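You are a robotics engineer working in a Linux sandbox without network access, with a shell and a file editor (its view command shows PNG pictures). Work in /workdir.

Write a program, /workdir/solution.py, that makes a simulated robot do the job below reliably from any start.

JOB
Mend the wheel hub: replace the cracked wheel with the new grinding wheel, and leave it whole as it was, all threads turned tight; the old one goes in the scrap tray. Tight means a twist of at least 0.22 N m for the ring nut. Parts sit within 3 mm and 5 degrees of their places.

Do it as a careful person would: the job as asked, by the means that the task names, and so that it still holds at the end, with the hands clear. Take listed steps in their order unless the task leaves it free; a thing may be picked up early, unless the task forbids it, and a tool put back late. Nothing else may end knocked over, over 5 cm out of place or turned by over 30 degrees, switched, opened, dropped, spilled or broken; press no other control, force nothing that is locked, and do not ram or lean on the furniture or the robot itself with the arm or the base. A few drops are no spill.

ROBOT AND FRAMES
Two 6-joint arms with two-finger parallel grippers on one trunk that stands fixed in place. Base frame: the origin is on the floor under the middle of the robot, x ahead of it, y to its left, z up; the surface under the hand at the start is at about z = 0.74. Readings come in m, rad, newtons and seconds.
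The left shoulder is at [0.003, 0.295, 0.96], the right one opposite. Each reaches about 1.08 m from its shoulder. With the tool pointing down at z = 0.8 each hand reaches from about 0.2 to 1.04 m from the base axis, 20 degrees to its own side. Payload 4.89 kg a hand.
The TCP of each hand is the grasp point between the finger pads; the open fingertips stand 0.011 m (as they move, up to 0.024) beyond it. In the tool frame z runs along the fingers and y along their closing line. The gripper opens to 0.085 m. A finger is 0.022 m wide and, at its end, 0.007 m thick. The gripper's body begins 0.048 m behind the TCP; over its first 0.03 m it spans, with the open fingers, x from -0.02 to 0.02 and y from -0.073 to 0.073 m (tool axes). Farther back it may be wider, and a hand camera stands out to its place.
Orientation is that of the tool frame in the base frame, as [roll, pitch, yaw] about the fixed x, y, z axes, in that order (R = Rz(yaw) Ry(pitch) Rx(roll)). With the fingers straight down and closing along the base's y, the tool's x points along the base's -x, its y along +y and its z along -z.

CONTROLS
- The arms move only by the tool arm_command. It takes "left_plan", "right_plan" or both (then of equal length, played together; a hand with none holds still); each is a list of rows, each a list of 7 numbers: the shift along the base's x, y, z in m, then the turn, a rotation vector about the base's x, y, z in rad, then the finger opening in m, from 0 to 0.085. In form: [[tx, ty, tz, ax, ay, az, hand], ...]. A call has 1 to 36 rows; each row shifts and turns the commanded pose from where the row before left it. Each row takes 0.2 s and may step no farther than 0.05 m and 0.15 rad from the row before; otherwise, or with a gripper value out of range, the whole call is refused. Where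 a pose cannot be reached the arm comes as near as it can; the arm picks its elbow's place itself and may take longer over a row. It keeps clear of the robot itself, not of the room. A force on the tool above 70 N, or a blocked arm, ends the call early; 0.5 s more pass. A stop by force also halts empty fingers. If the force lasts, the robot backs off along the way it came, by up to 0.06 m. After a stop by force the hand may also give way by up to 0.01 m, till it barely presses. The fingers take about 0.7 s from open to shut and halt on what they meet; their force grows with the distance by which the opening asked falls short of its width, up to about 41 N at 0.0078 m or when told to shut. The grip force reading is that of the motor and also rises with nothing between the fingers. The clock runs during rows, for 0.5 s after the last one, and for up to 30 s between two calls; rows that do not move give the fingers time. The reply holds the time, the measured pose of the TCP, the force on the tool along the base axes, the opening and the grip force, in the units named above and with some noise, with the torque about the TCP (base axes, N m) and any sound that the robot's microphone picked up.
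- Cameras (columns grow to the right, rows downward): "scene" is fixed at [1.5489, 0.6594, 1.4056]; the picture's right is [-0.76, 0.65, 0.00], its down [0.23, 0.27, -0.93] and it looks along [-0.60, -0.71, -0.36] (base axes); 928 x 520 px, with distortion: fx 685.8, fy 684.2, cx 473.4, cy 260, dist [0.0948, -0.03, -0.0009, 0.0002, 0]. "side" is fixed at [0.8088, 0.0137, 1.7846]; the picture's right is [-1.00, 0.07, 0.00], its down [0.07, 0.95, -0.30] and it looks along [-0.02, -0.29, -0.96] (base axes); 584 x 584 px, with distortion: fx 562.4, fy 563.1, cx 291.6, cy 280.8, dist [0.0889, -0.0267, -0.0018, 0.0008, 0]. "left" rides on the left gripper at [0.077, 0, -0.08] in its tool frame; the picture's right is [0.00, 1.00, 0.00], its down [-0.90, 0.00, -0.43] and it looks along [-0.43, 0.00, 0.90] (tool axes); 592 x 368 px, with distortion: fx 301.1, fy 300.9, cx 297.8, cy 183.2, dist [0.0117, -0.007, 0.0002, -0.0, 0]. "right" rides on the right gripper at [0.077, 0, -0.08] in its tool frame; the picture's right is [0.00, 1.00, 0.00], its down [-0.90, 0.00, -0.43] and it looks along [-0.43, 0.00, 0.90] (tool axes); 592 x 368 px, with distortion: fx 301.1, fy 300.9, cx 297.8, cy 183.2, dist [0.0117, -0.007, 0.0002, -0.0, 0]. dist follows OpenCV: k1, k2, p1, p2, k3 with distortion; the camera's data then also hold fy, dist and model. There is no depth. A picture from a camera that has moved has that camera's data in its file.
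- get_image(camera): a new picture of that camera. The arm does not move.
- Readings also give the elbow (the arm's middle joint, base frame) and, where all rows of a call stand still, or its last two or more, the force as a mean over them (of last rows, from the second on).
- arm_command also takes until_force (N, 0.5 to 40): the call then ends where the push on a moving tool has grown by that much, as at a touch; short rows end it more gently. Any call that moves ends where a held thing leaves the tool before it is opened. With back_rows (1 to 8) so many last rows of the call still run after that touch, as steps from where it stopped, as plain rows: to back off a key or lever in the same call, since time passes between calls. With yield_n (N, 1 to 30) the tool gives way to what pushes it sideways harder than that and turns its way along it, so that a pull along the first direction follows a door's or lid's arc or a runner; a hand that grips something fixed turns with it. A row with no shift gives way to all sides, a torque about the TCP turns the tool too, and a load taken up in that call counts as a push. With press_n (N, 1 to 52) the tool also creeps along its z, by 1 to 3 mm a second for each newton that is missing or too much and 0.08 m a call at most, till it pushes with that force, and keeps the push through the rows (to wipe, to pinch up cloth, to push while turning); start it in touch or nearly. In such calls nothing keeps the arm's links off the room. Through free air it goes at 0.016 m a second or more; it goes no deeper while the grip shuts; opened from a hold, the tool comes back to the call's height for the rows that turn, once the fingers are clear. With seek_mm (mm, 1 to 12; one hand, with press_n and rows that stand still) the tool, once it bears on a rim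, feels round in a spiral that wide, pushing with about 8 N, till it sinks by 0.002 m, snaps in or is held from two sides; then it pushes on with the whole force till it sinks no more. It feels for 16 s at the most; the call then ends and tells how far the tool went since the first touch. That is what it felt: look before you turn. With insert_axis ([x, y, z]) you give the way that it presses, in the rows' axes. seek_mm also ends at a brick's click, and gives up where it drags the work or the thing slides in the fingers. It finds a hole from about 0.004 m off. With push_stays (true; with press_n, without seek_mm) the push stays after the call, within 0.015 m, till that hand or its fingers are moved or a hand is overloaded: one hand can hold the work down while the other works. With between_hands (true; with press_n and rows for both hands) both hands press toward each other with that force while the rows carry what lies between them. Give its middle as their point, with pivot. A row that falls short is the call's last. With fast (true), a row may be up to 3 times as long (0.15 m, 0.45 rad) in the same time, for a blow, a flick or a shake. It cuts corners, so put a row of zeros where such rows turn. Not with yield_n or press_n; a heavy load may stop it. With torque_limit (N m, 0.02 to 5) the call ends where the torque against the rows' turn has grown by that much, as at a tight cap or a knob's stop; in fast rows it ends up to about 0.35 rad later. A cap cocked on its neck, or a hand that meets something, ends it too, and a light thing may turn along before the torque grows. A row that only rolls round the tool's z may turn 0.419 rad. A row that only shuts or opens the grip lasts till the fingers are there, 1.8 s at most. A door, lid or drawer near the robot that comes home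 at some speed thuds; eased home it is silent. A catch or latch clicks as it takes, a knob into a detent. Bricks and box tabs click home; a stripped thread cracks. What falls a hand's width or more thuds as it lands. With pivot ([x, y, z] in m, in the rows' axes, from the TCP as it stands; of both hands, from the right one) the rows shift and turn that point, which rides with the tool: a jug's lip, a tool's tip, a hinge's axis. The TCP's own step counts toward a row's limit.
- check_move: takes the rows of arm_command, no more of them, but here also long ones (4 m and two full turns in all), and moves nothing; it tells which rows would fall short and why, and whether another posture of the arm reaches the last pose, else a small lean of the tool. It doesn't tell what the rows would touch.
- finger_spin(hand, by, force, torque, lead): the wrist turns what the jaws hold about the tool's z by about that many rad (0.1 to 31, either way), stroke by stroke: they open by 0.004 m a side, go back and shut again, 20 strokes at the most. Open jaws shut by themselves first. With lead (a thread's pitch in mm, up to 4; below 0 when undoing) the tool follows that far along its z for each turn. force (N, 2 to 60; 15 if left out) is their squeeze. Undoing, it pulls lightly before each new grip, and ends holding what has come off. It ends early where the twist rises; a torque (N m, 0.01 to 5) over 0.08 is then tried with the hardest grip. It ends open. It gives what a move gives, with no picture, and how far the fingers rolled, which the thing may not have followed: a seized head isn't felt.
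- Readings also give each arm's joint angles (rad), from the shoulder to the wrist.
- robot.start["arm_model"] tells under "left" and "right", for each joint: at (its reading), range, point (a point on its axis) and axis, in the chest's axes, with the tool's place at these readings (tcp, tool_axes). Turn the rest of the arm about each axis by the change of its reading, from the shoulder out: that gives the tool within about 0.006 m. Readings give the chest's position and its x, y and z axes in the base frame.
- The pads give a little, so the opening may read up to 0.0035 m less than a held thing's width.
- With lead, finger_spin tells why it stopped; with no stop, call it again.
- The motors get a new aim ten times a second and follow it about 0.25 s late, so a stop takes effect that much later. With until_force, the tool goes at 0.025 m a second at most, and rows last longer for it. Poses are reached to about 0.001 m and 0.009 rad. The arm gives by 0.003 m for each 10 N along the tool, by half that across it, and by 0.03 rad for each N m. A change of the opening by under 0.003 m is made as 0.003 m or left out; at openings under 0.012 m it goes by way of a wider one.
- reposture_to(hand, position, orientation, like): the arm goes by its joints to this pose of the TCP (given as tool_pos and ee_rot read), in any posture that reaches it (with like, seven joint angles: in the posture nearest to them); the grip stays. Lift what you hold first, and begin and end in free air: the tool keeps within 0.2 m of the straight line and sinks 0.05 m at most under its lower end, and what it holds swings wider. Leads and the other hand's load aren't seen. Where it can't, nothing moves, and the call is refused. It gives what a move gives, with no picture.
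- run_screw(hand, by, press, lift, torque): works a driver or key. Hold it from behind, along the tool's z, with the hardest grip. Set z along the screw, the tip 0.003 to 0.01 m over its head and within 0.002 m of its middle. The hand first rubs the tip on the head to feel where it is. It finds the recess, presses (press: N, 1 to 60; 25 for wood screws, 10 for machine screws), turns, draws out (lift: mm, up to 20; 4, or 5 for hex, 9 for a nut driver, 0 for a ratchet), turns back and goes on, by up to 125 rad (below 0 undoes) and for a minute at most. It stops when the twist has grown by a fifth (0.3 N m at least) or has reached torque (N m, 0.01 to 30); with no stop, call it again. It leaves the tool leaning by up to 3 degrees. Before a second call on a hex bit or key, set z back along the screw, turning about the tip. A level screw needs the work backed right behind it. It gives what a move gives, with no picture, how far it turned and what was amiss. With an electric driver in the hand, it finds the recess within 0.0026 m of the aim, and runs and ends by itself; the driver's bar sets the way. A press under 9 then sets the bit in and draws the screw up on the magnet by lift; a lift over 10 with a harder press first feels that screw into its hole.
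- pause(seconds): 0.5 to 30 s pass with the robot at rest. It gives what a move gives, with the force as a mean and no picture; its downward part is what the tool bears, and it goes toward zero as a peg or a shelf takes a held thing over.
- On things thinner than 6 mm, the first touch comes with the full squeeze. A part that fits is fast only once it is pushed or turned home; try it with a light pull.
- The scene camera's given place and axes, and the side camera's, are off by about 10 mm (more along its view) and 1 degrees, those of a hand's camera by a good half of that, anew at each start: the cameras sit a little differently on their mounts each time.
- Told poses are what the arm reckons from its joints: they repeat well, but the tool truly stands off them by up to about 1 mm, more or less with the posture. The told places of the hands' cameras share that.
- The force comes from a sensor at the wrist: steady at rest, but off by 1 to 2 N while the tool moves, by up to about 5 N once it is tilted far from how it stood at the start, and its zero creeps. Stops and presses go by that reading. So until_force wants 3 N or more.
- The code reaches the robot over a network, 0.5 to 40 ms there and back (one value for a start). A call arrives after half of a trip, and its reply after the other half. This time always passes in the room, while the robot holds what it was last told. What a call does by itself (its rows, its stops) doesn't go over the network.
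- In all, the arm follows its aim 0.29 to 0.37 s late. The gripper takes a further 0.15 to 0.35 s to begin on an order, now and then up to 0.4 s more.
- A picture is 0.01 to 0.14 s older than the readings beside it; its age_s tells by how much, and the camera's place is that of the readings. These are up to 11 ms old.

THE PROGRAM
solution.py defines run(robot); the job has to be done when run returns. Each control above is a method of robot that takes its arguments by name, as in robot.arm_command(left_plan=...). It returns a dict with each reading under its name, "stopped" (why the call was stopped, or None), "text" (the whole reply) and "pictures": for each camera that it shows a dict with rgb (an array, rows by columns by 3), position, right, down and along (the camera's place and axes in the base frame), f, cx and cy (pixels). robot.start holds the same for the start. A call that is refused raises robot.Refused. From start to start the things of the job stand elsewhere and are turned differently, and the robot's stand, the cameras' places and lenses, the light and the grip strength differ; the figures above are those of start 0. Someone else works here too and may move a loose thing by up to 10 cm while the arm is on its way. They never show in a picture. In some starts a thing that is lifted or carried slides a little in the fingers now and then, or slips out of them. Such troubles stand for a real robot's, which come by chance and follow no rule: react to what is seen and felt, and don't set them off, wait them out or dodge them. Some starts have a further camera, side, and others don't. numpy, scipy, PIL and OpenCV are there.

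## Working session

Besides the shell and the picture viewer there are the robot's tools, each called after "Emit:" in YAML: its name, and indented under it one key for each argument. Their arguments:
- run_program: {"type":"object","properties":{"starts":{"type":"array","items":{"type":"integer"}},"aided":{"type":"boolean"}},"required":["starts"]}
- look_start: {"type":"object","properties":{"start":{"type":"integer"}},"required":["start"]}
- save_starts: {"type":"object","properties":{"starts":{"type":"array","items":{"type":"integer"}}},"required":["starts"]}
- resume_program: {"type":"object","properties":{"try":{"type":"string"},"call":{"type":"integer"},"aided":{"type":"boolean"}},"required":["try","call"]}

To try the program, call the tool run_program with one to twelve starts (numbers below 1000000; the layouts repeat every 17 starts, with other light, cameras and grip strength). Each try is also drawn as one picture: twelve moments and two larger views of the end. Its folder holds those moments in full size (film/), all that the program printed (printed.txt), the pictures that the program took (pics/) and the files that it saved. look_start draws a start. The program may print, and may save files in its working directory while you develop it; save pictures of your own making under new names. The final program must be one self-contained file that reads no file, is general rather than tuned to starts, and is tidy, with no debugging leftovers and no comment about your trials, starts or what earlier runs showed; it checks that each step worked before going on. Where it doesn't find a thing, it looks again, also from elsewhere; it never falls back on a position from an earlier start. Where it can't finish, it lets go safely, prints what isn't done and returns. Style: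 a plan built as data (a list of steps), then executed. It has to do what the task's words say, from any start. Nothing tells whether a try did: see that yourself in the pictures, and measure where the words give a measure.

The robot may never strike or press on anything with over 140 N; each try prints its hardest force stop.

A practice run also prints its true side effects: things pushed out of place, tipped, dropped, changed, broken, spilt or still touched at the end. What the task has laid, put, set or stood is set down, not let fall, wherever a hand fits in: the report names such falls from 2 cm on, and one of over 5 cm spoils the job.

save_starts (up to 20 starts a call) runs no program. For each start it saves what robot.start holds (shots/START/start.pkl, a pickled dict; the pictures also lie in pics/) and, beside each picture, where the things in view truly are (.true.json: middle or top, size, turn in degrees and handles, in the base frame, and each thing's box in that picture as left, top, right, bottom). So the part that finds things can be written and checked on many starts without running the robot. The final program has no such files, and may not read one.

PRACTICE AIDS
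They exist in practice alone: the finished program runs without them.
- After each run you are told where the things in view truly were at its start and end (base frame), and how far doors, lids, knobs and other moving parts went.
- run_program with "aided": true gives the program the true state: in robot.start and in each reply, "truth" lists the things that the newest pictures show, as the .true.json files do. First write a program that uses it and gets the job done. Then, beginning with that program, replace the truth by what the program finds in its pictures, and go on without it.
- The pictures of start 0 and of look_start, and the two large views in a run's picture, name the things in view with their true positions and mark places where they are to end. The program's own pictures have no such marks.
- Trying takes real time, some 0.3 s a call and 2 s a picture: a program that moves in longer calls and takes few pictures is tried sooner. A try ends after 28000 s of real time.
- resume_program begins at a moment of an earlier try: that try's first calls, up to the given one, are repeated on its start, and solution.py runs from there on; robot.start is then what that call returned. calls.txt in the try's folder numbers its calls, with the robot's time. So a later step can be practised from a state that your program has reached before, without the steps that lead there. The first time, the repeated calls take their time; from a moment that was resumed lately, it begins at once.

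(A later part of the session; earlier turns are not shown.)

```bash
cd /workdir && cat src/b_vis.py
```

```text
# ---------------------------------------------------------------- seeing

FLAT = (0, 1), (np.pi, 1)            # tilts that a loose part may have, and in how many directions
ASLANT = (.3, 8), (.6, 12), (.9, 12), (1.25, 18), (np.pi / 2, 24), (1.9, 18), (2.3, 12), (2.7, 8)


def camera_axes(picture):
    axes = np.array([picture[key] for key in ("right", "down", "along")], float)
    return Rotation.from_matrix(axes).as_matrix()


class View:
    """A picture with its camera.

    mount is the shift and turn of a hand camera from its told pose; fingers are convex bodies,
    given by their corners, that stand in the picture.
    """

    def __init__(self, picture, mount=np.zeros(6), fingers=()):
        self.told, self.told_axes = np.array(picture["position"], float), camera_axes(picture)
        self.focus = np.array([picture["f"], picture.get("fy", picture["f"])], float)
        self.centre = np.array([picture["cx"], picture["cy"]], float)
        self.dist = np.array(picture.get("dist", np.zeros(5)), float)
        self.remount(mount)
        self.soft = cv2.GaussianBlur(np.asarray(picture["rgb"], np.float32)[..., :3], (0, 0), .9)
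        self.size = np.array(self.soft.shape[1::-1])
        self.colours = self._colours(self.soft)
        self.tone = np.log(self.soft + .4 * np.median(self.soft) + 5)
        self.dx = cv2.Sobel(self.tone, cv2.CV_32F, 1, 0, scale=1 / 8)
        self.dy = cv2.Sobel(self.tone, cv2.CV_32F, 0, 1, scale=1 / 8)
        self.grain = float(np.median(np.linalg.norm(self.dx, axis=2))) + .002
        clear = np.ones(self.size[::-1], np.uint8)
        for corners in fingers:
            cv2.fillConvexPoly(clear, cv2.convexHull(self.project(corners).astype(np.int32)), 0)
        self.clear = cv2.erode(clear, np.ones((5, 5), np.uint8), borderValue=0).astype(bool)

    def remount(self, mount):
        self.place = self.told + self.told_axes.T @ mount[:3]
        self.axes = turn(mount[3:]) @ self.told_axes

    @staticmethod
    def _colours(soft):
        logs = np.log(soft + 6)
        warm, cool = logs[..., 0] - logs[..., 1], logs[..., 2] - logs[..., 1]
        greyish = (abs(warm) < .4) & (abs(cool) < .5)
        if greyish.any():
            warm, cool = warm - np.median(warm[greyish]), cool - np.median(cool[greyish])
        bright = soft.max(axis=2)
        plain = (abs(warm) < .25) & (abs(cool) < .3)
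        return {"red": (warm > .55) & (warm > -1.3 * cool),
                "gold": (cool < -.45) & (warm > .05) & (warm < -cool),
                "blue": cool - warm > .35,
                "plain": plain,
                "dark": (bright < .85 * np.median(bright)) & (abs(warm) < .4) & (abs(cool) < .4)}

    def project(self, points):
        local = (points - self.place) @ self.axes.T
        flat = local[..., :2] / np.maximum(local[..., 2:], 1e-3)
        flat = np.clip(flat, -4, 4)
        x, y = flat[..., 0], flat[..., 1]
        k1, k2, p1, p2, k3 = self.dist
        r2 = np.minimum(x * x + y * y, 2.0)
        gain = 1 + r2 * (k1 + r2 * (k2 + r2 * k3))
        bent = np.stack([x * gain + 2 * p1 * x * y + p2 * (r2 + 2 * x * x),
                         y * gain + 2 * p2 * x * y + p1 * (r2 + 2 * y * y)], -1)
        return np.where(local[..., 2:] > .01, bent * self.focus + self.centre, -1e3)

    def rays(self, pixels):
        """The directions in which these pixels look."""
        flat = cv2.undistortPoints(((pixels - self.centre) / self.focus)[:, None], np.eye(3), self.dist)
        rays = np.c_[flat[:, 0], np.ones(len(flat))] @ self.axes
        return rays / np.linalg.norm(rays, axis=1, keepdims=True)

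    def index(self, pixels):
        whole = np.clip(np.rint(pixels).astype(int), 0, self.size - 1)
        return whole[..., 1], whole[..., 0]

    def slope(self, pixels, normals):
        """How sharply the colour changes at these pixels along these directions."""
        where = [pixels[..., 1], pixels[..., 0]]
        total = 0
        for channel in range(3):
            dx, dy = (map_coordinates(d[..., channel], where, order=1, mode="nearest")
                      for d in (self.dx, self.dy))
            total = total + (dx * normals[..., 0] + dy * normals[..., 1]) ** 2
        return np.sqrt(total)


def circles(rims, count):
    """Points round these (radius, height) circles, and the way that each circle runs there."""
    angles = np.arange(count) * 2 * np.pi / count
    ring = np.c_[np.cos(angles), np.sin(angles), np.zeros(count)]
    points = np.concatenate([radius * ring + height * UP for radius, height in rims])
    return points, np.tile(np.cross(UP, ring), (len(rims), 1))


def unhidden(shape, points, eye):
    """Which points of a shape its own solids leave in sight; eye is counted from its foot."""
    ray = eye[..., None, :] - points
    rise, sense = np.maximum(abs(ray[..., 2]), 1e-4), np.sign(ray[..., 2])
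    nearest = -(points[:, :2] * ray[..., :2]).sum(-1) / ((ray[..., :2] ** 2).sum(-1) + 1e-12)
    seen = np.ones(ray.shape[:-1], bool)
    for radius, bottom, top in shape.solids:
        beyond = sense * ((bottom + top) / 2 - points[:, 2]) + (top - bottom) / 2
        enter = np.maximum(beyond - (top - bottom), 0) / rise
        leave = np.maximum(beyond / rise, enter)
        least, first, last = (np.linalg.norm(points[:, :2] + far[..., None] * ray[..., :2], axis=-1)
                              for far in (np.clip(nearest, enter, leave), enter, leave))
        seen &= ((beyond <= .0015) | (least > radius - .0002)
                 | (np.maximum(first, last) < shape.bore + .0002))
    return seen


def outline(view, shape, feet, count, lean=np.eye(3)):
    """The rims of a shape standing at feet: points, pixels, edge normals and which show."""
    points, runs = circles(shape.rims, count)
    world = feet[..., None, :] + points @ lean.T
    pixels = view.project(world)
    along = view.project(world + 1e-4 * runs @ lean.T) - pixels
    normals = along[..., ::-1] * [1, -1] / (np.linalg.norm(along, axis=-1, keepdims=True) + 1e-9)
    shown = unhidden(shape, points, (view.place - feet) @ lean) & view.clear[view.index(pixels)]
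    return points, pixels, normals, shown


def colour_match(view, shape, feet):
    """0 to 1: how well the picture has the shape's colours if it stands at feet."""
    match = np.ones(len(feet))
    for colour, radius, height, share in shape.patches:
        live = np.flatnonzero(match > .3)
        points, _ = circles([(radius, height)], 16)
        where = view.index(view.project(feet[live, None] + points))
        shown = view.clear[where]
        hits = (view.colours[colour][where] & shown).sum(1) / np.maximum(shown.sum(1), 10)
        match[live] *= np.minimum(hits / share, 1)
    return match


def edge_match(view, shape, feet, lean=np.eye(3)):
    """0 to 1: how well the picture has the shape's edges if it stands at feet."""
    _, pixels, normals, shown = outline(view, shape, feet, 32, lean)
    where = view.index(pixels)
    dx, dy = view.dx[where], view.dy[where]
    nx, ny = normals[..., :1], normals[..., 1:]
    across = np.linalg.norm(dx * nx + dy * ny, axis=-1)
    along = np.linalg.norm(dy * nx - dx * ny, axis=-1)
    strength = np.maximum(across - along, 0)
    strength = strength / (strength + 2.5 * view.grain)
    return (strength * shown).sum(1) / np.maximum(shown.sum(1), .4 * shown.shape[1])


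def grid(middle, reach, step):
    ticks = np.arange(-reach, reach + step / 2, step)
    x, y = np.meshgrid(ticks, ticks)
    return np.asarray(middle) + np.c_[x.ravel(), y.ravel(), np.zeros(x.size)]


def search(view, shape, middle, reach, most=4):
    """The best places, as (score, foot), for a shape at the height of middle and around it."""
    step = max(.002, reach / 150)
    feet = grid(middle, reach, step)
    colour = colour_match(view, shape, feet)
    feet, colour = feet[colour > .5], colour[colour > .5]
    if not len(feet):
        return []
    scores = colour * np.concatenate([edge_match(view, shape, feet[i:i + 2000])
                                      for i in range(0, len(feet), 2000)])
    found = []
    while len(found) < most and scores.max() > 0:
        near = grid(feet[scores.argmax()], step, step / 3)
        fine = colour_match(view, shape, near) * edge_match(view, shape, near)
        found.append((float(fine.max()), near[fine.argmax()]))
        scores[np.linalg.norm(feet - found[-1][1], axis=1) < .02] = 0
    return sorted(found, key=lambda item: -item[0])


def trace(view, shape, foot, lean, reach):
    """The picture's edges within reach pixels of the rims: points, edges, normals, share found."""
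    points, pixels, normals, shown = outline(view, shape, foot, 72, lean)
    points, pixels, normals = points[shown], pixels[shown], normals[shown]
    shifts = np.arange(-reach - .5, reach + .6, .5)
    slope = view.slope(pixels[:, None] + shifts[:, None] * normals[:, None], normals[:, None])
    before, here, after = slope[:, :-2], slope[:, 1:-1], slope[:, 2:]
    peaks = here * ((here >= before) & (here > after) & (here > 2.5 * view.grain))
    best = (peaks * np.exp(-.5 * (shifts[1:-1] / reach) ** 2)).argmax(1)
    rows = np.arange(len(best))
    found = peaks[rows, best] > 0
    wide = view.slope(pixels[:, None] + (shifts[1 + best, None] + [-1, 0, 1])[..., None]
                      * normals[:, None], normals[:, None])
    bend = np.minimum(wide[:, 0] - 2 * wide[:, 1] + wide[:, 2], -1e-9)
    shift = shifts[1 + best] + np.clip((wide[:, 0] - wide[:, 2]) / (2 * bend), -.5, .5)
    edges = pixels + shift[:, None] * normals
    share = (found & (abs(shift) < 1.5)).sum() / max(len(found), .3 * len(shown))
    return points[found], edges[found], normals[found], share


def fit(views, shape, foot, free, lean=None, mount=None, reaches=(5, 3, 2, 2)):
    """Lay a shape's rims on the edges of the views.

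    free: how far the foot may be off in x, y and z.  A lean, and the hand camera's mount, are
    fitted too where they are given.  Gives foot, lean, mount and the share of the rims that met
    an edge.
    """
    start = np.r_[foot, np.zeros(2) if lean is None else lean, np.zeros(6)]
    spread = np.r_[free, np.full(2, .2) * (lean is not None), MOUNT_PLAY * (mount is not None)]
    loose = spread > 0
    state = np.r_[start[:5], np.zeros(6) if mount is None else mount]

    def unpack(values):
        state[loose] = start[loose] + values * spread[loose]
        if mount is not None:
            for view in views:
                view.remount(state[5:])
        return state[:3], leaning(state[3:5])

    def misses(values):
        place, tilt = unpack(values)
        errors = np.concatenate([((view.project(place + points @ tilt.T) - edges) * normals).sum(1)
                                 for view, (points, edges, normals, _) in zip(views, traces)])
        return np.r_[np.sign(errors) * np.sqrt(np.log1p((errors / .7) ** 2)), values]

    values = (state - start)[loose] / spread[loose]
    for reach in reaches:
        traces = [trace(view, shape, *unpack(values), reach) for view in views]
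        values = least_squares(misses, values, max_nfev=15).x
    place, tilt = unpack(values)
    share = np.mean([trace(view, shape, place, tilt, 2)[3] for view in views])
    return place.copy(), state[3:5].copy(), state[5:].copy(), float(share)


def resting_pose(views, shape, near):
    """Middle and axis of a shape that lies near a place, any way up; None if it isn't there."""
    half = shape.height / 2
    ray = near + half * UP - views[-1].place
    column = near + np.outer(np.arange(BENCH, SPINDLE_TOP, .002) - near[2], ray / ray[2])
    near = column[sum(edge_match(view, shape, column) for view in views).argmax()] + half * UP
    span = max(.012, shape.radius / 2)
    middles = np.concatenate([grid(near + z * UP, span, span / 6) for z in np.linspace(-span, span, 9)])

    def guess(lean):
        feet = middles - half * leaning(lean)[:, 2]
        scores = sum(edge_match(view, shape, feet, leaning(lean)) for view in views)
        return scores.max(), feet[scores.argmax()], lean

    fits = []
    for tilts in FLAT, ASLANT:
        guesses = [guess(tilt * heading(2 * np.pi * k / count)[:2])
                   for tilt, count in tilts for k in range(count)]
        fits += [fit(views, shape, foot, (.005, .005, .005), lean, reaches=(8, 5, 3, 2))
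                 for _, foot, lean in sorted(guesses, key=lambda found: -found[0])[:12]]
        foot, lean, _, _ = max(fits, key=lambda found: found[3])
        foot, lean, _, share = fit(views, shape, foot, (.005, .005, .005), lean)
        axis = leaning(lean)[:, 2]
        flat = abs(axis[2]) > .985
        if flat and share > .84:
            break
    if share < (.68 if abs(axis[2]) > .5 else .73):
        return None
    return foot + half * axis, np.sign(axis[2]) * UP if flat else axis


def rough_mount(views, shape, foot):
    """A first foot and mount, from where each of these views by itself puts a shape."""
    middle = shape.height / 2 * UP
    sights = [(view, view.project(found + middle))
              for view in views for _, found in search(view, shape, foot, .04, 1)]

    def misses(values):
        for view, _ in sights:
            view.remount(values[2:] * MOUNT_PLAY)
        point = foot + middle + at(values[:2], 0) * .02
        return np.concatenate([(view.project(point) - pixel) / 2 for view, pixel in sights] + [values])

    values = least_squares(misses, np.zeros(8), loss="soft_l1").x
    return foot + at(values[:2], 0) * .02, values[2:] * MOUNT_PLAY


def edge_on(view, radius, middle, way):
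    """How far a level disc, seen edge on, has moved along way, by the near end of its rim."""
    slides = np.arange(.015, -.006, -.0002)
    toward = middle + slides[:, None] * way - view.place
    reach = np.hypot(toward[:, 0], toward[:, 1])
    side = np.sign(np.cross(way, toward[0])[2])
    angles = np.arctan2(toward[:, 1], toward[:, 0]) + side * np.arcsin(radius / reach)
    ends = at(view.place, middle[2]) + reach.mean() * np.array([heading(a) for a in angles])
    pixels = view.project(ends + np.linspace(-.003, .003, 7)[:, None, None] * UP)
    normals = np.gradient(pixels, axis=1)
    normals /= np.linalg.norm(normals, axis=-1, keepdims=True)
    peaks, found = find_peaks(view.slope(pixels, normals).mean(0), prominence=3 * view.grain, wlen=13)
    sharp = found["prominences"]
    return slides[peaks[sharp > .5 * sharp.max()][0]] if len(peaks) else 0.0


def label_poses(view):
    """The (foot, lean) poses of a wheel whose label would show as one of the blue patches."""
    def misses(pose, rays):
        normal = leaning(pose[3:])[:, 2]
        far = (pose[:3] - view.place) @ normal / (rays @ normal)
        return np.linalg.norm(view.place + far[:, None] * rays - pose[:3], axis=1) - LABEL

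    blue, poses = view.colours["blue"].astype(np.uint8), []
    for patch in cv2.findContours(blue, cv2.RETR_EXTERNAL, cv2.CHAIN_APPROX_NONE)[0]:
        if cv2.contourArea(patch) < 400:
            continue
        rays = view.rays(patch[::3, 0])
        middle = rays.mean(0)
        middle = view.place + middle * LABEL / np.linalg.norm(rays - middle, axis=1).max()
        for lean in (0, 0), (.6, 0), (-.6, 0), (0, .6), (0, -.6):
            pose = least_squares(misses, np.r_[middle, lean], args=(rays,), loss="cauchy",
                                 f_scale=.002, x_scale=[.01] * 3 + [.1] * 2, max_nfev=60).x
            foot, lean = pose[:3] - WHEEL.height * leaning(pose[3:])[:, 2], pose[3:]
            known = any(np.linalg.norm(foot - other) + .1 * np.linalg.norm(lean - other_lean) < .005
                        for other, other_lean in poses)
            if BENCH - .04 < foot[2] < SPINDLE_TOP + .04 and not known:
                poses.append((foot, lean))
    return poses


def from_above(view, image, middle, reach, step):
    """An image of the view laid out on the level plane through middle, and where it is known."""
    points = grid(middle, reach, step)
    side = int(round(np.sqrt(len(points))))
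    where = view.index(view.project(points).reshape(side, side, 2))
    return image[where], view.clear[where], points.reshape(side, side, 3)


def find_tray(view, middle, reach):
    """The square that best covers the red of the view: share of it seen red, middle, heading."""
    step = max(.002, reach / 120)
    reach += 1.5 * TRAY_HALF
    high, known, points = from_above(view, view.colours["red"], at(middle, TRAY_RIM), reach, step)
    low, known_low, _ = from_above(view, view.colours["red"], at(middle, BENCH), reach, step)
    votes = np.where(high & low, 1, -.4).astype(np.float32) * (known & known_low)
    side = int(round(TRAY_HALF / step)) * 2 + 1
    centre = ((len(votes) - 1) / 2,) * 2
    best = (0.0, at(middle, TRAY_FLOOR), 0.0)
    for degrees in np.arange(0, 90, 1.5):
        warp = cv2.getRotationMatrix2D(centre, degrees, 1)
        cover = cv2.boxFilter(cv2.warpAffine(votes, warp, votes.shape), -1, (side, side),
                              borderType=cv2.BORDER_CONSTANT)
        if cover.max() > best[0]:
            rows, columns = np.nonzero(cover > cover.max() - .002)
            pixel = cv2.invertAffineTransform(warp) @ [columns.mean(), rows.mean(), 1]
            best = (float(cover.max()), at(points[0, 0, :2] + pixel * step, TRAY_FLOOR),
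                    np.radians(degrees))
    return best


def bare_bench(view, seed, room):
    """Points with that much bare bench round them, on the stretch of bench nearest to seed."""
    step = .004
    smooth = cv2.GaussianBlur(view.tone, (0, 0), 1.2)
    slope = np.sqrt((cv2.Sobel(smooth, cv2.CV_32F, 1, 0, scale=1 / 8) ** 2
                     + cv2.Sobel(smooth, cv2.CV_32F, 0, 1, scale=1 / 8) ** 2).sum(2))
    marked = (slope > max(.016, 4 * np.median(slope))) | ~view.colours["plain"]
    marked = cv2.dilate(marked.astype(np.uint8), np.ones((3, 3), np.uint8)).astype(bool)
    marked, known, points = from_above(view, marked, at(seed, BENCH), .36, step)
    free = np.pad(known & ~marked, 1).astype(np.uint8)
    roomy = cv2.distanceTransform(free, cv2.DIST_L2, 5)[1:-1, 1:-1] * step > room
    if not roomy.any():
        return np.zeros((0, 3))
    _, labels = cv2.connectedComponents(roomy.astype(np.uint8))
    nearest = np.linalg.norm(points[roomy] - at(seed, BENCH), axis=1).argmin()
    return points[labels == labels[roomy][nearest]]
```

```bash
cd /workdir && cat src/c_arm.py src/d_hand.py src/f_run.py
```

```text
# ---------------------------------------------------------------- reaching

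def downward(yaw):
    """Fingers straight down, with the hand camera looking toward yaw."""
    return turn(yaw * UP) @ np.diag([-1.0, 1.0, -1.0])


def sideways(yaw, pitch, front):
    """Fingers toward yaw, pitched down, one over the other, with the camera to the front."""
    z = heading(yaw) * np.cos(pitch) - UP * np.sin(pitch)
    x = front * heading(yaw + np.pi / 2)
    return np.c_[x, np.cross(z, x), z]


def line_of_balls(a, b, radius, count):
    return np.c_[np.linspace(a, b, count), np.full(count, radius)]


class Arm:
    """The kinematics of one arm."""

    def __init__(self, start, side):
        model, chest = start["arm_model"][side], np.array(start["chest position"])
        self.range = np.array(model["range"])
        self.points, self.axes = np.array(model["point"]) + chest, np.array(model["axis"], float)
        self.tcp, self.tool = np.array(model["tcp"]) + chest, np.array(model["tool_axes"]).T
        self.points, self.axes, self.tcp, self.tool = self.forward(-np.array(model["at"]))
        self.base = self.points[0]
        self.sense = np.sign(self.axes[0, 2])
        self.upper = self.points[3, 2] - self.base[2]
        self.lower = self.points[4, 2] - self.points[3, 2]
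        self.aside = self.points[5, 1] - self.base[1]
        self.link = self.points[6, 0] - self.points[5, 0]
        self.hand = abs(self.tcp[1] - self.points[5, 1])

    def forward(self, joints):
        """The joints' points and axes, the TCP and the tool's axes."""
        spin, shift, points, axes = np.eye(3), np.zeros(3), [], []
        for point, axis, angle in zip(self.points, self.axes, joints):
            points.append(spin @ point + shift)
            axes.append(spin @ axis)
            step = turn(axis * angle)
            shift, spin = spin @ (point - step @ point) + shift, spin @ step
        return np.array(points), np.array(axes), spin @ self.tcp + shift, spin @ self.tool

    def joints(self, place, tool, level=False):
        """Joint angles for a pose, or None.

        The forearm ends behind the wrist, or above it in the posture for level fingers.
        """
        z = tool[:, 2]
        wrist = place - self.hand * z - self.base
        if np.hypot(*wrist[:2]) < abs(self.aside) + .02:
            return None
        swing = np.arctan2(wrist[1], wrist[0]) - np.arcsin(self.aside / np.hypot(*wrist[:2]))
        ahead = heading(swing)
        link = np.cross(z, np.cross(UP, ahead))
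        link /= np.linalg.norm(link) + 1e-9
        link *= np.sign(-link[2] if level else link @ ahead)
        out, up = (wrist - self.link * link) @ ahead, (wrist - self.link * link)[2]
        fold = (out ** 2 + up ** 2 - self.upper ** 2 - self.lower ** 2) / (2 * self.upper * self.lower)
        if abs(fold) > 1:
            return None
        elbow = np.arccos(fold)
        lift = np.arctan2(out, up) - np.arctan2(self.lower * np.sin(elbow),
                                                self.upper + self.lower * fold)
        bend = lift + elbow - np.arctan2(-link[2], link @ ahead)
        bend = (bend - self.range[4, 0]) % (2 * np.pi) + self.range[4, 0]
        joints = np.array([self.sense * swing, lift, 0, elbow, bend, 0, 0])
        for joint, column in ((5, 2), (6, 0)):
            _, axes, _, now = self.forward(joints)
            joints[joint] = np.arctan2(np.cross(now[:, column], tool[:, column]) @ axes[joint],
                                       now[:, column] @ tool[:, column])
        within = np.all(joints >= self.range[:, 0]) and np.all(joints <= self.range[:, 1])
        return joints if within and .19 < elbow < 2.76 and .3 < abs(joints[5]) < 2.69 else None

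    def balls(self, joints, opening):
        """Forearm, wrist, camera and knuckles as balls: rows of x, y, z, radius."""
        points, _, tcp, tool = self.forward(joints)
        z = tool[:, 2]
        wrist = tcp - self.hand * z
        balls = [line_of_balls(points[3], points[4], .042, 14),
                 line_of_balls(points[4] + .16 * (points[4] - points[5]), points[5], .042, 6),
                 line_of_balls(points[5], wrist + .1 * (wrist - points[5]), .042, 5),
                 line_of_balls(wrist - .02 * z, tcp - .10 * z, .041, 9),
                 [np.r_[tcp + tool @ [.077, 0, -.085], .028]],
                 [np.r_[tcp + tool @ [-.045, 0, -.095], .025]]]
        wide = opening / .085
        knuckle = np.array([.013, .057 + .006 * wide, -.064 - .022 * wide])
        joint = np.array([.013, .026 + opening / 2, fingertip(opening) - .051])
        for mirror in ([1, 1, 1], [-1, 1, 1], [1, -1, 1], [-1, -1, 1]):
            balls.append(line_of_balls(tcp + tool @ (knuckle * mirror),
                                       tcp + tool @ (joint * mirror), .007, 4))
        return np.concatenate(balls)


def gap_to(beyond):
    """Distance to a solid, from how far each point lies beyond each of its faces."""
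    return np.linalg.norm(np.maximum(beyond, 0), axis=1) + np.minimum(beyond.max(1), 0)


def gap_to_box(points, middle, yaw, half, top):
    local = (points - middle) @ turn(yaw * UP)
    return gap_to(np.c_[abs(local[:, :2]) - half, points[:, 2] - top])


def gap_to_post(points, middle, radius, top):
    return gap_to(np.c_[np.linalg.norm((points - middle)[:, :2], axis=1) - radius,
                        points[:, 2] - top])


# ---------------------------------------------------------------- moving

class Hand:
    """One hand: its readings, its moves and its camera."""

    def __init__(self, robot, side):
        self.robot, self.side, self.reply = robot, side, robot.start
        self.arm = Arm(robot.start, side)
        self.opening = min(self.width, .085)
        self.load = 0.0      # width of what it carries
        self.mount = np.zeros(6)
        picture = robot.start["pictures"][side]
        self.camera_place = self.tool.T @ (np.array(picture["position"]) - self.place)
        self.camera_axes = camera_axes(picture) @ self.tool

    def reading(self, name):
        return np.array(self.reply[f"{self.side}_{name}"], float)

    @property
    def place(self):
        return self.reading("tool_pos")

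    @property
    def tool(self):
        return Rotation.from_euler("xyz", self.reading("ee_rot")).as_matrix()

    @property
    def width(self):
        return float(self.reading("width"))

    @property
    def wrist(self):
        """The wrist's roll about the tool's z."""
        return self.reading("joint angles")[6] * np.sign(self.arm.axes[6] @ self.arm.tool[:, 2])

    def rows(self, shift=(0, 0, 0), spin=(0, 0, 0), count=1):
        return [[float(x) / count for x in (*shift, *spin)] + [float(self.opening)]] * count

    def play(self, rows, **options):
        """Run rows; tells whether they were stopped."""
        for first in range(0, len(rows), 36):
            self.reply = self.robot.arm_command(**{f"{self.side}_plan": rows[first:first + 36]},
                                                **options)
            stopped = bool(self.reply["stopped"])
            if stopped and self.load and not options:
                self.reply = self.robot.pause(seconds=.8)
            self.check_load()
            if stopped:
                return True
        return False

    def check_load(self):
        if self.width < .65 * self.load:
            self.load = 0.0
            raise Lost("it slipped out of the fingers")

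    def way(self, poses, step, swing):
        place, tool, rows = self.place, self.tool, []
        for next_place, next_tool in poses:
            next_tool = tool if next_tool is None else next_tool
            shift, spin = next_place - place, Rotation.from_matrix(next_tool @ tool.T).as_rotvec()
            count = max(1, np.linalg.norm(shift) / step, np.linalg.norm(spin) / swing)
            rows += self.rows(shift, spin, int(np.ceil(count)))
            place, tool = next_place, next_tool
        return rows

    def reaches(self, *poses):
        """Whether the arm gets through these (place, tool) poses from where it stands."""
        reply = self.robot.check_move(**{f"{self.side}_plan": self.way(poses, 1.0, 3.2)})
        return "every row is in reach" in reply["text"]

    def checked_way(self, poses, step, swing):
        rows = self.way(poses, step, swing)
        if len(rows) > 1 and not self.reaches(*poses):
            raise Trouble("a pose is out of reach")
        return rows

    def travel(self, *poses):
        """Go through these poses in free air."""
        step, swing = (.025, .07) if self.load else (.04, .13)
        for way in poses, poses[-1:]:
            if self.play(self.checked_way(way, step, swing) + self.rows()):
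                raise Trouble("the hand was stopped on its way")
            if np.linalg.norm(self.place - poses[-1][0]) < .006:
                return
        raise Trouble("the hand doesn't get to its pose")

    def go(self, place, tool=None):
        self.travel((place, tool))

    def settle(self, place, tool):
        """Go to a pose and take up the play of the joints."""
        for _ in range(3):
            off = Rotation.from_matrix(tool @ self.tool.T).magnitude()
            if np.linalg.norm(place - self.place) < .0004 and off < .005:
                return
            self.go(place, tool)

    def feel(self, place, tool=None, force=4, step=.003):
        """Go slowly toward a pose; tells whether the hand met something."""
        return self.play(self.checked_way([(place, tool)], step, .03), until_force=force)

    def feel_to(self, z, force=4, step=.003):
        return self.feel(at(self.place, z), None, force, step)

    def press(self, force, **options):
        self.play(self.rows(count=3), press_n=force, insert_axis=[0, 0, -1], **options)

    def roll_rows(self, angle, rise=0.0, step=.39):
        """Rows that roll the downward hand till its wrist stands at angle."""
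        by = angle - self.wrist
        return self.rows(rise * UP, -by * UP, int(abs(by) / step) + 1)

    def open(self, opening):
        self.opening, self.load = opening, 0.0
        self.play(self.rows())

    def grasp(self, width):
        """Close on something of that width; tells whether it is held.

        Empty fingers stop short, since their tips reach farther down as they shut.
        """
        self.open(width - .008)
        if abs(self.width - width) < .003:
            self.opening, self.load = 0.0, width
        return bool(self.load)

    def reposture(self, choices, level):
        """Change the arm's posture, to the first of these poses that it can go to."""
        for place, tool in choices:
            joints = self.arm.joints(place, tool, level)
            if joints is None:
                continue
            try:
                self.reply = self.robot.reposture_to(
                    hand=self.side, position=place.tolist(), like=joints.tolist(),
                    orientation=Rotation.from_matrix(tool).as_euler("xyz").tolist())
            except self.robot.Refused:
                continue
            if abs(self.reading("joint angles") - joints).max() < .3:
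                return True
        return False

    def view(self, picture):
        """A picture of this hand's camera, placed by the hand's own readings."""
        tool = camera_axes(picture).T @ self.camera_axes
        half, tip = self.width / 2, fingertip(self.width)
        pad = [(x, y, z) for x in (-.013, .013) for y, z in (
            (half - .001, tip), (half + .010, tip), (half - .001, tip - .04), (half + .018, tip - .04))]
        link = [(x, y, z) for x in (-.02, .02) for y, z in (
            (half, tip - .038), (half + .032, tip - .042), (.01, -.055), (.075, -.06))]
        fingers = [self.place + np.array(corners) * [1, side, 1] @ tool.T
                   for corners in (pad, link) for side in (-1, 1)]
        return View({**picture, "position": self.place + tool @ self.camera_place},
                    self.mount, fingers)

    def look(self):
        return self.view(self.robot.get_image(camera=self.side)["pictures"][self.side])


PLAN = [
    ("find the hub", Job.find_hub),
    ("measure the hub", Job.calibrate),
    ("find the new wheel, the tray and room on the bench", Job.survey),
    ("take the cap off", Job.remove, CAP, 35),
    ("unscrew the nut", Job.remove_nut),
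    ("take the washer off", Job.remove, WASHER),
    ("take the flange off", Job.remove, FLANGE),
    ("lay the cracked wheel in the scrap tray", Job.scrap_old_wheel),
    ("put the new wheel on", Job.fit_new_wheel),
    ("put the flange on", Job.refit, FLANGE),
    ("put the washer on", Job.refit, WASHER),
    ("start the nut", Job.start_nut),
    ("tighten the nut", Job.tighten_nut),
    ("push the cap on", Job.refit_cap),
    ("check the hub and the tray", Job.inspect),
]


def run(robot):
    job = Job(robot)
    for number, (name, step, *arguments) in enumerate(PLAN):
        try:
            step(job, *arguments)
        except (Trouble, robot.Refused) as trouble:
            print(f"Couldn't {name}: {trouble}.")
            print("Not done: " + "; ".join(later[0] for later in PLAN[number:]) + ".")
            job.let_go()
            return
    print("The new wheel is on, the hub is whole and tight, and the old wheel is in the tray.")
```

```bash
cd /workdir && sed -n 1,520p src/e_job.py
```

```text
# ---------------------------------------------------------------- the job

OVER_SPINDLE = SPINDLE_TOP + .018    # underside of a part that passes over the spindle
OVER_TRAY = TRAY_RIM + .024          # and of one that passes over the tray
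STROKE = 2.8                         # rad that the wrist rolls to either side
ROOM = .012                          # between the arm and things, where it can be had
WALL = .0634                         # across a wheel, from a finger in its bore to its rim
PINCH = .046                         # from the fingertips to the middle of a pinched wheel


def between(poses, count):
    """These poses, with each straight way from one to the next cut in that many pieces."""
    way = poses[:1]
    for (place, tool), (next_place, next_tool) in zip(poses, poses[1:]):
        spin = Rotation.from_matrix(next_tool @ tool.T).as_rotvec()
        way += [(place + share * (next_place - place), turn(share * spin) @ tool)
                for share in np.arange(1, count + 1) / count]
    return way


def grip_height(part):
    """From a part's underside up to the TCP that holds it."""
    return part.tips + fingertip(part.width)


class Job:
    def __init__(self, robot):
        self.robot = robot
        self.hands = [Hand(robot, side) for side in ("left", "right")]
        self.hand = self.hands[0]
        self.hub = self.spare = self.tray = None    # feet of both wheels, middle of the tray
        self.tray_yaw = 0.0
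        self.row = 0.0       # heading from the tray over the hub to the new wheel
        self.front = 1       # +1 where the robot stands to the left of that row
        self.spots = {}      # each small part's place on the bench
        self.lying = {}      # where each loose part was last
        self.views = []
        self.level = False   # whether the arm is in its posture for level fingers
        self.held = None     # foot and axis, in the tool's axes, of a wheel held by its wall
        self.hub_yaw = 0.0   # heading of the level fingers at the hub
        self.thread_top = self.nut_height = NUT.seat    # heights of the nut's underside

    @property
    def down(self):
        return downward(self.row)

    def on_row(self, origin, along, across, z):
        return at(origin + along * heading(self.row)
                  + across * self.front * heading(self.row + np.pi / 2), z)

    # ------------------------------------------------------------ finding

    def find_hub(self):
        pictures = self.robot.start["pictures"]
        self.views = [View(picture) for name, picture in pictures.items()
                      if name not in ("left", "right")]
        self.views += [hand.view(pictures[hand.side]) for hand in self.hands]
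        for hand in self.hands:
            hand.open(.085)
        if self.try_hubs(self.views):
            return
        for swing in (0, .7, -.7):
            for hand in self.hands:
                self.clear_for(hand)
                hand.go(at([.5, .5 * hand.arm.base[1]], 1.25), downward(swing))
                self.views.append(hand.look())
                if self.try_hubs(self.views[-1:]):
                    return
        raise Trouble("the hub is nowhere to be seen")

    def clear_for(self, hand):
        """Work with this hand, the other one waiting before its own shoulder."""
        self.hand = hand
        for other in self.hands:
            rest = at(other.arm.base + [.29, 0, 0], 1.25)
            if other is not hand and np.linalg.norm(other.place - rest) > .02:
                other.travel((at(other.place, max(other.place[2], 1.15)), None), (rest, downward(0)))

    def try_hubs(self, views):
        """Look closely at each likely place in these views."""
        likely = sorted((hit for view in views for hit in search(view, HUB, [.7, 0, WHEEL_SEAT], .6, 2)),
                        key=lambda hit: -hit[0])
        for score, foot in likely[:3]:
            hand = min(self.hands, key=lambda hand: apart(hand.arm.base, foot))
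            over = at(foot - [.05, 0, 0], 1.06)
            if score < .35 or hand.arm.joints(over, downward(0)) is None:
                continue
            self.clear_for(hand)
            hand.go(over, downward(0))
            view = hand.look()
            hits = search(view, HUB, foot, .08, 1)
            if hits and hits[0][0] > .35:
                self.hub = hits[0][1]
                self.views.append(view)
                return True
        return False

    def calibrate(self):
        """Fit the hub's axis and the camera's mount to pictures from all round the hub."""
        hand, first = self.hand, self.views.pop()
        for rise in 0, .015, .03:
            views = [first]
            for z, wrist in (.98, -2.1), (.92, 0), (.98, 2.1):
                hand.go(at(self.hub, z + rise))
                hand.play(hand.roll_rows(wrist) + hand.rows())
                views.append(hand.look())
            hand.play(hand.roll_rows(0))
            self.hub, mount = rough_mount(views, HUB, self.hub)
            self.hub, _, hand.mount, share = fit(views, HUB, self.hub, (.02, .02, 0), mount=mount,
                                                 reaches=(12, 8, 5, 3, 2, 2))
            if share > .8:
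                self.views += views
                return
        raise Trouble("the pictures of the hub don't agree")

    def sight(self, finder):
        """The best (score, ...) that finder gets from the pictures so far, or else from new ones."""
        best = max((finder(view) for view in self.views), key=lambda hit: hit[0])
        for wrist in (0, 1.4, 2.8, -1.4, -2.8, 0):
            if best[0] > .55 and abs(self.hand.wrist) < 1.5:
                return best
            self.hand.go(at(self.hub - [.1, 0, 0], 1.15))
            self.hand.play(self.hand.roll_rows(wrist) + self.hand.rows())
            best = max(best, finder(self.hand.look()), key=lambda hit: hit[0])
        if best[0] > .55:
            return best
        raise Trouble("the new wheel or the tray is nowhere to be seen")

    def survey(self):
        """Find the new wheel, the tray and room for the small parts."""
        hand = self.hand
        self.spare = self.sight(lambda view: (search(view, WHEEL, at(self.hub, STAND_TOP), .45, 1)
                                              or [(0, None)])[0])[1]
        _, self.tray, self.tray_yaw = self.sight(lambda view: find_tray(view, self.hub, .45))
        self.row = np.arctan2(*(self.spare - self.tray)[1::-1])
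        self.front = -np.sign(self.hub @ heading(self.row + np.pi / 2))
        across = downward(self.row - self.front * np.pi / 2)
        hand.go(self.on_row(self.hub, 0, .06, 1.02), across)
        views = self.views[-4:] + [hand.look()]
        self.hub, _, hand.mount, _ = fit(views, HUB, self.hub, (.02, .02, 0), mount=hand.mount)
        self.spare = self.spot_wheel(views[-1], self.spare, .13, STAND_TOP, self.spare)
        for back, z in ((.17, 1.04), (.10, 1.12)):
            hand.go(self.on_row(self.tray, -back, .10, z), across)
            view = hand.look()
            self.update_tray(view, .5)
            if self.choose_spots(view):
                return
        raise Trouble("there is no room on the bench for the parts")

    def spot_wheel(self, view, near, reach, z, otherwise=None):
        for score, foot in search(view, WHEEL, at(near, z), reach, 1):
            if score > .55:
                return fit([view], WHEEL, foot, (.005, .005, 0))[0]
        return otherwise

    def update_tray(self, view, least):
        share, middle, yaw = find_tray(view, self.tray, .12)
        if share > least:
            self.tray, self.tray_yaw = middle, yaw
        return share > least

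    def gap_to_tray(self, points):
        return gap_to_box(points, self.tray, self.tray_yaw, TRAY_HALF, TRAY_RIM)

    def choose_spots(self, view):
        """Four places on the bare bench, on the tray's far side from the hub."""
        points = bare_bench(view, self.on_row(self.tray, -.17, 0, BENCH), .048)
        offsets = (points - self.hub) @ turn(self.row * UP) * [1, self.front, 1]
        keep = (self.gap_to_tray(points) > .06) & (offsets[:, 1] > -.10) & (offsets[:, 0] < -.2)
        points, offsets = points[keep], offsets[keep]
        points = points[np.argsort(-offsets[:, 0] - .25 * np.minimum(offsets[:, 1], .05))]
        spots = []
        for point in points:
            if len(spots) < 4 and all(apart(point, spot) > .088 for spot in spots):
                if self.hand.arm.joints(point, self.down) is not None:
                    spots.append(point)
        self.spots = dict(zip((CAP, NUT, WASHER, FLANGE), spots))
        return len(spots) == 4

    def look_down(self, point, height, swing=0.0):
        """A picture from that high over a point, higher or aslant as the arm needs; or None."""
        z = max(point[2] + height, self.safe_height(point))
        for rise, lean in [(rise, 0) for rise in (0, .03, .06, .09, .12)] + [(0, .25), (0, .5)]:
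            tool = self.outward(point, lean) @ downward(self.row + swing)
            place = point + tool[:, 2] * (z + rise - point[2]) / tool[2, 2]
            if (self.clearance([(place, tool)], .085, False) > 0
                    and self.hand.reaches(*self.hop_way(place, tool))):
                self.hop(place, tool)
                return self.hand.look()
        return None

    def outward(self, point, lean):
        """The turn that points downward fingers at that place away from the shoulder."""
        away = at(point - self.hand.arm.base, 0)
        return turn(lean * np.cross(away, UP) / np.linalg.norm(away))

    def locate(self, part):
        """Middle and axis of a loose part."""
        near, half = self.lying[part], part.shape.height / 2
        self.hand.open(.085)
        view = self.look_down(near, .12) if np.array_equal(near, self.spots[part]) else None
        for score, foot in search(view, part.shape, near, .02, 1) if view else ():
            foot, _, _, share = fit([view], part.shape, foot, (.005, .005, 0))
            if score > .5 and share > .65 and apart(foot, near) < .004:
                return foot + half * UP, UP
        tried = [place for other, place in self.lying.items() if other is not part]
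        for middle, height, reach in (near, .26, .2), (self.tray, .35, .35), (self.hub, .3, .2):
            for swing in 0, 1.57, -1.57:
                view = self.look_down(at(middle, BENCH), height, swing)
                if view is None:
                    continue
                self.update_tray(view, .5)
                for foot in self.likely_feet(view, part, middle, reach, tried):
                    pose = self.confirm(part, foot)
                    if pose:
                        return pose
            del tried[len(self.lying) - 1:]
        raise Trouble(f"the {part.name} is nowhere to be seen")

    def likely_feet(self, view, part, middle, reach, tried):
        """The two places in a view that look most like a part and weren't tried yet."""
        hits = [hit for z in (BENCH, TRAY_FLOOR + WHEEL.height, FLANGE.seat)
                for hit in search(view, part.shape, at(middle, z), reach)
                if z < WHEEL_SEAT or apart(hit[1], self.hub) < WHEEL.radius]
        hits += search(view, part.shape, at(self.hub, part.seat), .004, 1)
        feet = []
        for score, foot in sorted(hits, key=lambda hit: -hit[0]):
            new = all(apart(foot, other) > .02 for other in tried)
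            if new and score > .2 and len(feet) < 2 and self.gap_to_back(foot[None])[0] > -.04:
                feet.append(foot)
                tried.append(foot)
        return feet

    def confirm(self, part, foot):
        """A part's middle and axis from two close pictures, or None if it isn't there."""
        views = []
        for swing in (1.3, 0):
            views.append(self.look_down(foot, .12, swing))
            hits = views[-1] and search(views[-1], part.shape, foot, .03, 1)
            if not hits or hits[0][0] < .25:
                return None
            foot = hits[0][1]
        return resting_pose(views, part.shape, foot)

    # ------------------------------------------------------------ small parts

    def safe_height(self, place):
        """The lowest that the empty hand may hover there."""
        return SPINDLE_TOP + .04 if apart(place, self.hub) < .16 else BENCH + .09

    def hop_way(self, place, tool):
        """The poses that take the empty hand up, over and down to a pose."""
        here = self.hand.place
        if apart(place, here) < .01:
            return [(place, tool)]
        z = max(self.safe_height(place), self.safe_height(here))
        return [(at(here, max(z, here[2])), None), (at(place, max(z, place[2])), tool), (place, tool)]

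    def hop(self, place, tool):
        self.hand.travel(*self.hop_way(place, tool))

    def take_from_hub(self, part, pull):
        hand = self.hand
        hand.open(part.width + .018)
        if not (self.reach_down(at(self.hub, part.seat + grip_height(part)), self.down)
                and hand.grasp(part.width)):
            raise Trouble(f"the {part.name} isn't between the fingers")
        self.lift_off(part, pull)

    def above(self, place, tool):
        """From where the hand comes down to a pose, along its fingers."""
        return place + tool[:, 2] / tool[2, 2] * max(.03, self.safe_height(place) - .03 - place[2])

    def reach_down(self, place, tool):
        """Bring the open hand down round a part; tells whether the way was free."""
        hand = self.hand
        self.hop(self.above(place, tool), tool)
        hand.settle(self.above(place, tool), tool)
        if hand.feel(place, tool, 8, .005):
            return False
        hand.settle(place, tool)
        return True

    def lift_off(self, part, pull):
        hand, z = self.hand, OVER_SPINDLE + grip_height(part)
        for _ in range(3):
            if not hand.feel_to(z, pull, .005):
                return
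            hand.play(hand.rows(count=2), yield_n=2)
        raise Trouble(f"the {part.name} doesn't come off")

    def carry(self, part, place, z):
        """Carry a part, low over what is in the way, till its underside is at z over place."""
        hand, lift = self.hand, grip_height(part)
        stops = [hand.place, place]
        if ((hand.place - self.tray) @ heading(self.row)) * ((place - self.tray) @ heading(self.row)) < -.01:
            stops.insert(1, self.tray)
        line = np.concatenate([np.linspace(a, b, int(apart(a, b) / .024) + 1, endpoint=False)
                               for a, b in zip(stops, stops[1:])] + [[place]])
        over_wheel = FLANGE.seat + .024
        heights = np.interp([apart(point, self.hub) for point in line], [.06, .09, .125, .17],
                            [OVER_SPINDLE, over_wheel, over_wheel, OVER_TRAY])
        way = [at(point, height + lift) for point, height in zip(line, heights)]
        hand.travel((way[0], None), *[(point, self.down) for point in way + [at(place, z + lift)]])

    def with_part(self, part, take, deliver):
        """Take a part and deliver it; if it slips out on the way, pick it up again."""
        for _ in range(4):
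            try:
                take()
                return deliver()
            except Lost:
                print(f"The {part.name} slipped out of the fingers; looking for it.")
                self.lying[part] = at(self.hand.place, BENCH)
                take = lambda: self.pick_up(part)
        raise Trouble(f"the {part.name} keeps slipping out")

    def set_aside(self, part):
        self.carry(part, self.spots[part], BENCH + .02)
        self.set_down(part)

    def set_down(self, part):
        """Lower a part that hangs over its spot till it bears on the bench."""
        if not self.hand.feel_to(BENCH - .006 + grip_height(part), 3, .002):
            raise Trouble(f"the bench isn't under the {part.name}")
        self.lying[part] = self.spots[part]
        self.hand.open(part.width + .018)

    def remove(self, part, pull=10):
        self.with_part(part, lambda: self.take_from_hub(part, pull), lambda: self.set_aside(part))

    def pick_up(self, part):
        """Take a loose part from straight above, after putting it right if it lies badly."""
        hand, barred = self.hand, []
        for _ in range(10):
            middle, axis = self.locate(part)
            self.lying[part] = at(middle, max(middle[2] - part.shape.height / 2, BENCH))
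            axis = -axis if part.either_way and axis[2] < 0 else axis
            width = part.width if axis[2] > .5 else 2 * part.shape.radius
            hand.open(min(width + .011, .085))
            place, tool = self.grip_pose(part, middle, axis, width, barred)
            if not (self.reach_down(place, tool) and hand.grasp(width)):
                barred.append(tool[:, 1])
                hand.open(min(width + .011, .085))
                hand.feel(hand.place - .04 * tool[:, 2], None, 10, .005)
                continue
            held = tool.T @ (middle - place), tool.T @ axis
            self.lift_clear(part, middle)
            if min(axis[2], -tool[2, 2]) > .999:
                del self.lying[part]
                return
            self.put_right(part, *held)
        raise Trouble(f"the {part.name} can't be picked up")

    def lift_clear(self, part, middle):
        """Get a part off the spindle, or out from under the wheel's rim."""
        hand, distance = self.hand, apart(middle, self.hub)
        under = WHEEL.radius + part.shape.radius + .005 - distance
        if distance < .03:
            self.lift_off(part, 30)
        elif under > 0 and middle[2] < WHEEL_SEAT:
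            hand.feel_to(hand.place[2] + .026, 6, .005)
            hand.feel(hand.place + at(middle - self.hub, 0) * under / distance, None, 6, .005)

    def room(self, part, middle, place, tool, width):
        """The least gap between the hand, open round a loose part, and what lies about."""
        joints = self.hand.arm.joints(place, tool)
        if joints is None:
            return -1.0
        fingers = [np.r_[place + tool @ [x, side * (width / 2 + out), fingertip(width) - back], 0]
                   for x in (-.011, .011) for side in (-1, 1) for out, back in ((.0125, 0), (.018, .03))]
        body = self.hand.arm.balls(joints, width + .011)
        points, radii = np.split(np.concatenate([fingers, body]), [3], axis=1)
        beyond = gap_to_box(np.r_[[middle], points], self.tray, self.tray_yaw, TRAY_HALF - .002, 9)
        posts = [(self.hub, WHEEL.radius, FLANGE.seat), (self.hub, .012, SPINDLE_TOP),
                 (self.spare, WHEEL.radius, STAND_TOP + WHEEL.height)]
        posts += [(foot, other.shape.radius, foot[2] + other.shape.height)
                  for other, foot in self.lying.items() if other is not part]
        gaps = [np.maximum(np.sign(beyond[0]) * beyond[1:] - .002, points[:, 2] - TRAY_RIM),
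                self.gap_to_back(points) + .02]
        gaps += [gap_to_post(points, *post) for post in posts if post[2] > middle[2]]
        return min((np.array(gaps) - radii.T).min(), (body[:, 2] - body[:, 3]).min() - BENCH)

    def grips(self, part, middle, axis, width):
        """The (place, tool) poses, not too far aslant, that take a part across its width."""
        tilt, (_, bottom, top) = leaning(lean_of(axis)), part.shape.solids[0]
        for swing, skew in product(np.arange(-3, 3.1, .25), np.arange(-18, 19) * .15):
            tool = tilt @ downward(self.row + swing) @ turn([0, skew, 0])
            rise = part.tips + .011 * abs(np.sin(skew)) - .005 * np.hypot(*axis[:2])
            if abs(axis[2]) > .5:
                tips = middle + (rise - part.shape.height / 2) * np.sign(axis[2]) * axis
            else:
                tips = middle + (bottom + top - part.shape.height) / 2 * axis + .005 * tool[:, 2]
            if tool[2, 2] < -.48 and abs(tool[2, 1]) < .3 and rise < part.shape.height - .001:
                yield tips - fingertip(width) * tool[:, 2], tool

    def grip_pose(self, part, middle, axis, width, barred):
        """The grip that is nearest along the part's axis, has room and isn't along a barred line."""
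        def cost(grip):
            tool = grip[1]
            skew = np.arccos(np.clip(-tool[:, 2] @ axis, -1, 1))
            turned = Rotation.from_matrix(tool @ self.down.T).magnitude()
            return (skew + abs(tool[2, 1]) + .05 * turned
                    + .5 * sum(abs(tool[:, 1] @ line) > .96 for line in barred))

        best, least = None, 6.0
        for place, tool in sorted(self.grips(part, middle, axis, width), key=cost):
            price = cost((place, tool))
            if price >= least:
                break
            gap = min(self.room(part, middle, place - back * tool[:, 2], tool, width)
                      for back in (-.001, .02, .04))
            price += 500 * max(.003 - gap, 0)
            if price < least and self.hand.reaches(*self.hop_way(self.above(place, tool), tool),
                                                   (place, tool)):
                best, least = (place, tool), price
        if best is None:
            raise Trouble(f"the hand can't get at the {part.name}")
        return best

    def put_right(self, part, offset, axis):
        """Lay a part down on its spot, as upright as the hand can turn it.

        offset and axis are its middle and its axis in the tool's axes.
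        """
        hand, spot, shape = self.hand, self.spots[part], part.shape
        skew, overturned = np.arctan2(axis[0], -axis[2]), (hand.tool @ axis)[2] < .5
        high = max(OVER_TRAY + shape.radius, hand.place[2] + .02)
        hand.feel_to(high, 15, .005)
        for slant in np.linspace(np.clip(skew, -1, 1), 0, 11):
            tilt = abs(skew - slant)
            middle = spot + (shape.radius * np.sin(tilt) + shape.height / 2 * abs(np.cos(tilt))) * UP
            tools = [downward(self.row + swing) @ turn([0, slant, 0])
                     for swing in np.arange(-2.5, 2.6, .25)]
            for tool in sorted(tools, key=lambda tool: -np.trace(tool @ hand.tool.T)):
                place = middle - tool @ offset
                way = [(point, tool) for point in (at(place, high), place + .015 * UP,
                                                   place - .008 * UP, place - .04 * tool[:, 2])]
                if self.room(part, middle, place, tool, hand.load) > .004 and hand.reaches(*way):
                    hand.travel(*way[:2])
                    hand.feel(*way[2], 3, .002)
                    hand.open(min(hand.load + .018, .085))
                    hand.go(*way[3])
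                    self.lying[part] = at(place, BENCH) if overturned else spot
                    return
        raise Trouble(f"there is no way to lay the {part.name} down")

    def lower_onto_spindle(self, z, slack):
        """Lower what the hand holds till the TCP is at z, feeling for the spindle where it stops."""
        hand = self.hand
        for spiral in (4, 6, 9, 12):
            for force in 4, 8:
                hand.feel_to(z - .006, force)
                if hand.place[2] < z + slack:
                    return True
            hand.press(8, seek_mm=spiral)
            if hand.place[2] < z + slack:
                return True
        return False

    def in_hand(self, part):
        """How far a part has slid in the fingers, as the hand camera sees it."""
        hand = self.hand
        view, held = hand.look(), hand.place - grip_height(part) * UP
        feet = np.array([held + x * hand.tool[:, 0] - z * UP
                         for x in np.arange(-.008, .0081, .0005) for z in np.arange(-.002, .014, .0005)])
        scores = edge_match(view, part.shape, feet) - 5 * np.linalg.norm((feet - held)[:, :2], axis=1)
        foot, _, _, share = fit([view], part.shape, feet[scores.argmax()], (.002, .002, .002),
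                                reaches=(3, 2))
        slide = (foot - held) * (share > .5)
        return at(slide * (apart(foot, held) > .0025), min(slide[2], 0))

    def bring_to_spindle(self, part, z):
        """Carry a part over the spindle and lower it till its underside is at z."""
        hand, lift = self.hand, grip_height(part)
        self.carry(part, self.hub, OVER_SPINDLE)
        for _ in range(3):
            slide = self.in_hand(part)
            hand.settle(at(self.hub - slide, OVER_SPINDLE + lift), self.down)
            if self.lower_onto_spindle(z + lift - slide[2], .008):
                hand.load = 0.0
                return
            self.lift_off(part, 15)
        raise Trouble(f"the {part.name} doesn't go onto the spindle")

    def push_home(self, top, opening, force):
        """Feel a part's top with the fingertips and push it down if it stands proud."""
        hand, z = self.hand, top + fingertip(opening)
        for swing in (0, 1.57, -.8):
            self.hop(at(self.hub, SPINDLE_TOP + .035), downward(self.row + swing))
            hand.open(opening)
            if not hand.feel_to(z - .004, 4, .004):
                return False
            if hand.place[2] > z + .0015:
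                hand.press(force)
            if hand.place[2] < z + .002:
                return True
        return False

    def refit(self, part):
        self.with_part(part, lambda: self.pick_up(part), lambda: self.bring_to_spindle(part, part.seat))
        self.hand.open(part.width + .018)
        if not self.push_home(part.seat + part.shape.height, .031, 12):
            raise Trouble(f"the {part.name} doesn't sit at its height")

    def refit_cap(self):
        self.with_part(CAP, lambda: self.pick_up(CAP),
                       lambda: self.bring_to_spindle(CAP, CAP.seat + .003))
        self.hand.press(24)
        self.hand.open(CAP.width + .018)
        if not self.push_home(CAP.seat + CAP.shape.height, .012, 28):
            raise Trouble("the cap doesn't go home")

    # ------------------------------------------------------------ the nut

    def regrip_nut(self, z, wrist, opening=0.0):
        """Let the nut go, roll the wrist and take the nut again, its underside being at z."""
        hand = self.hand
        hand.opening, hand.load = NUT.width + .015, 0.0
        hand.play(hand.rows() + hand.roll_rows(wrist))
```

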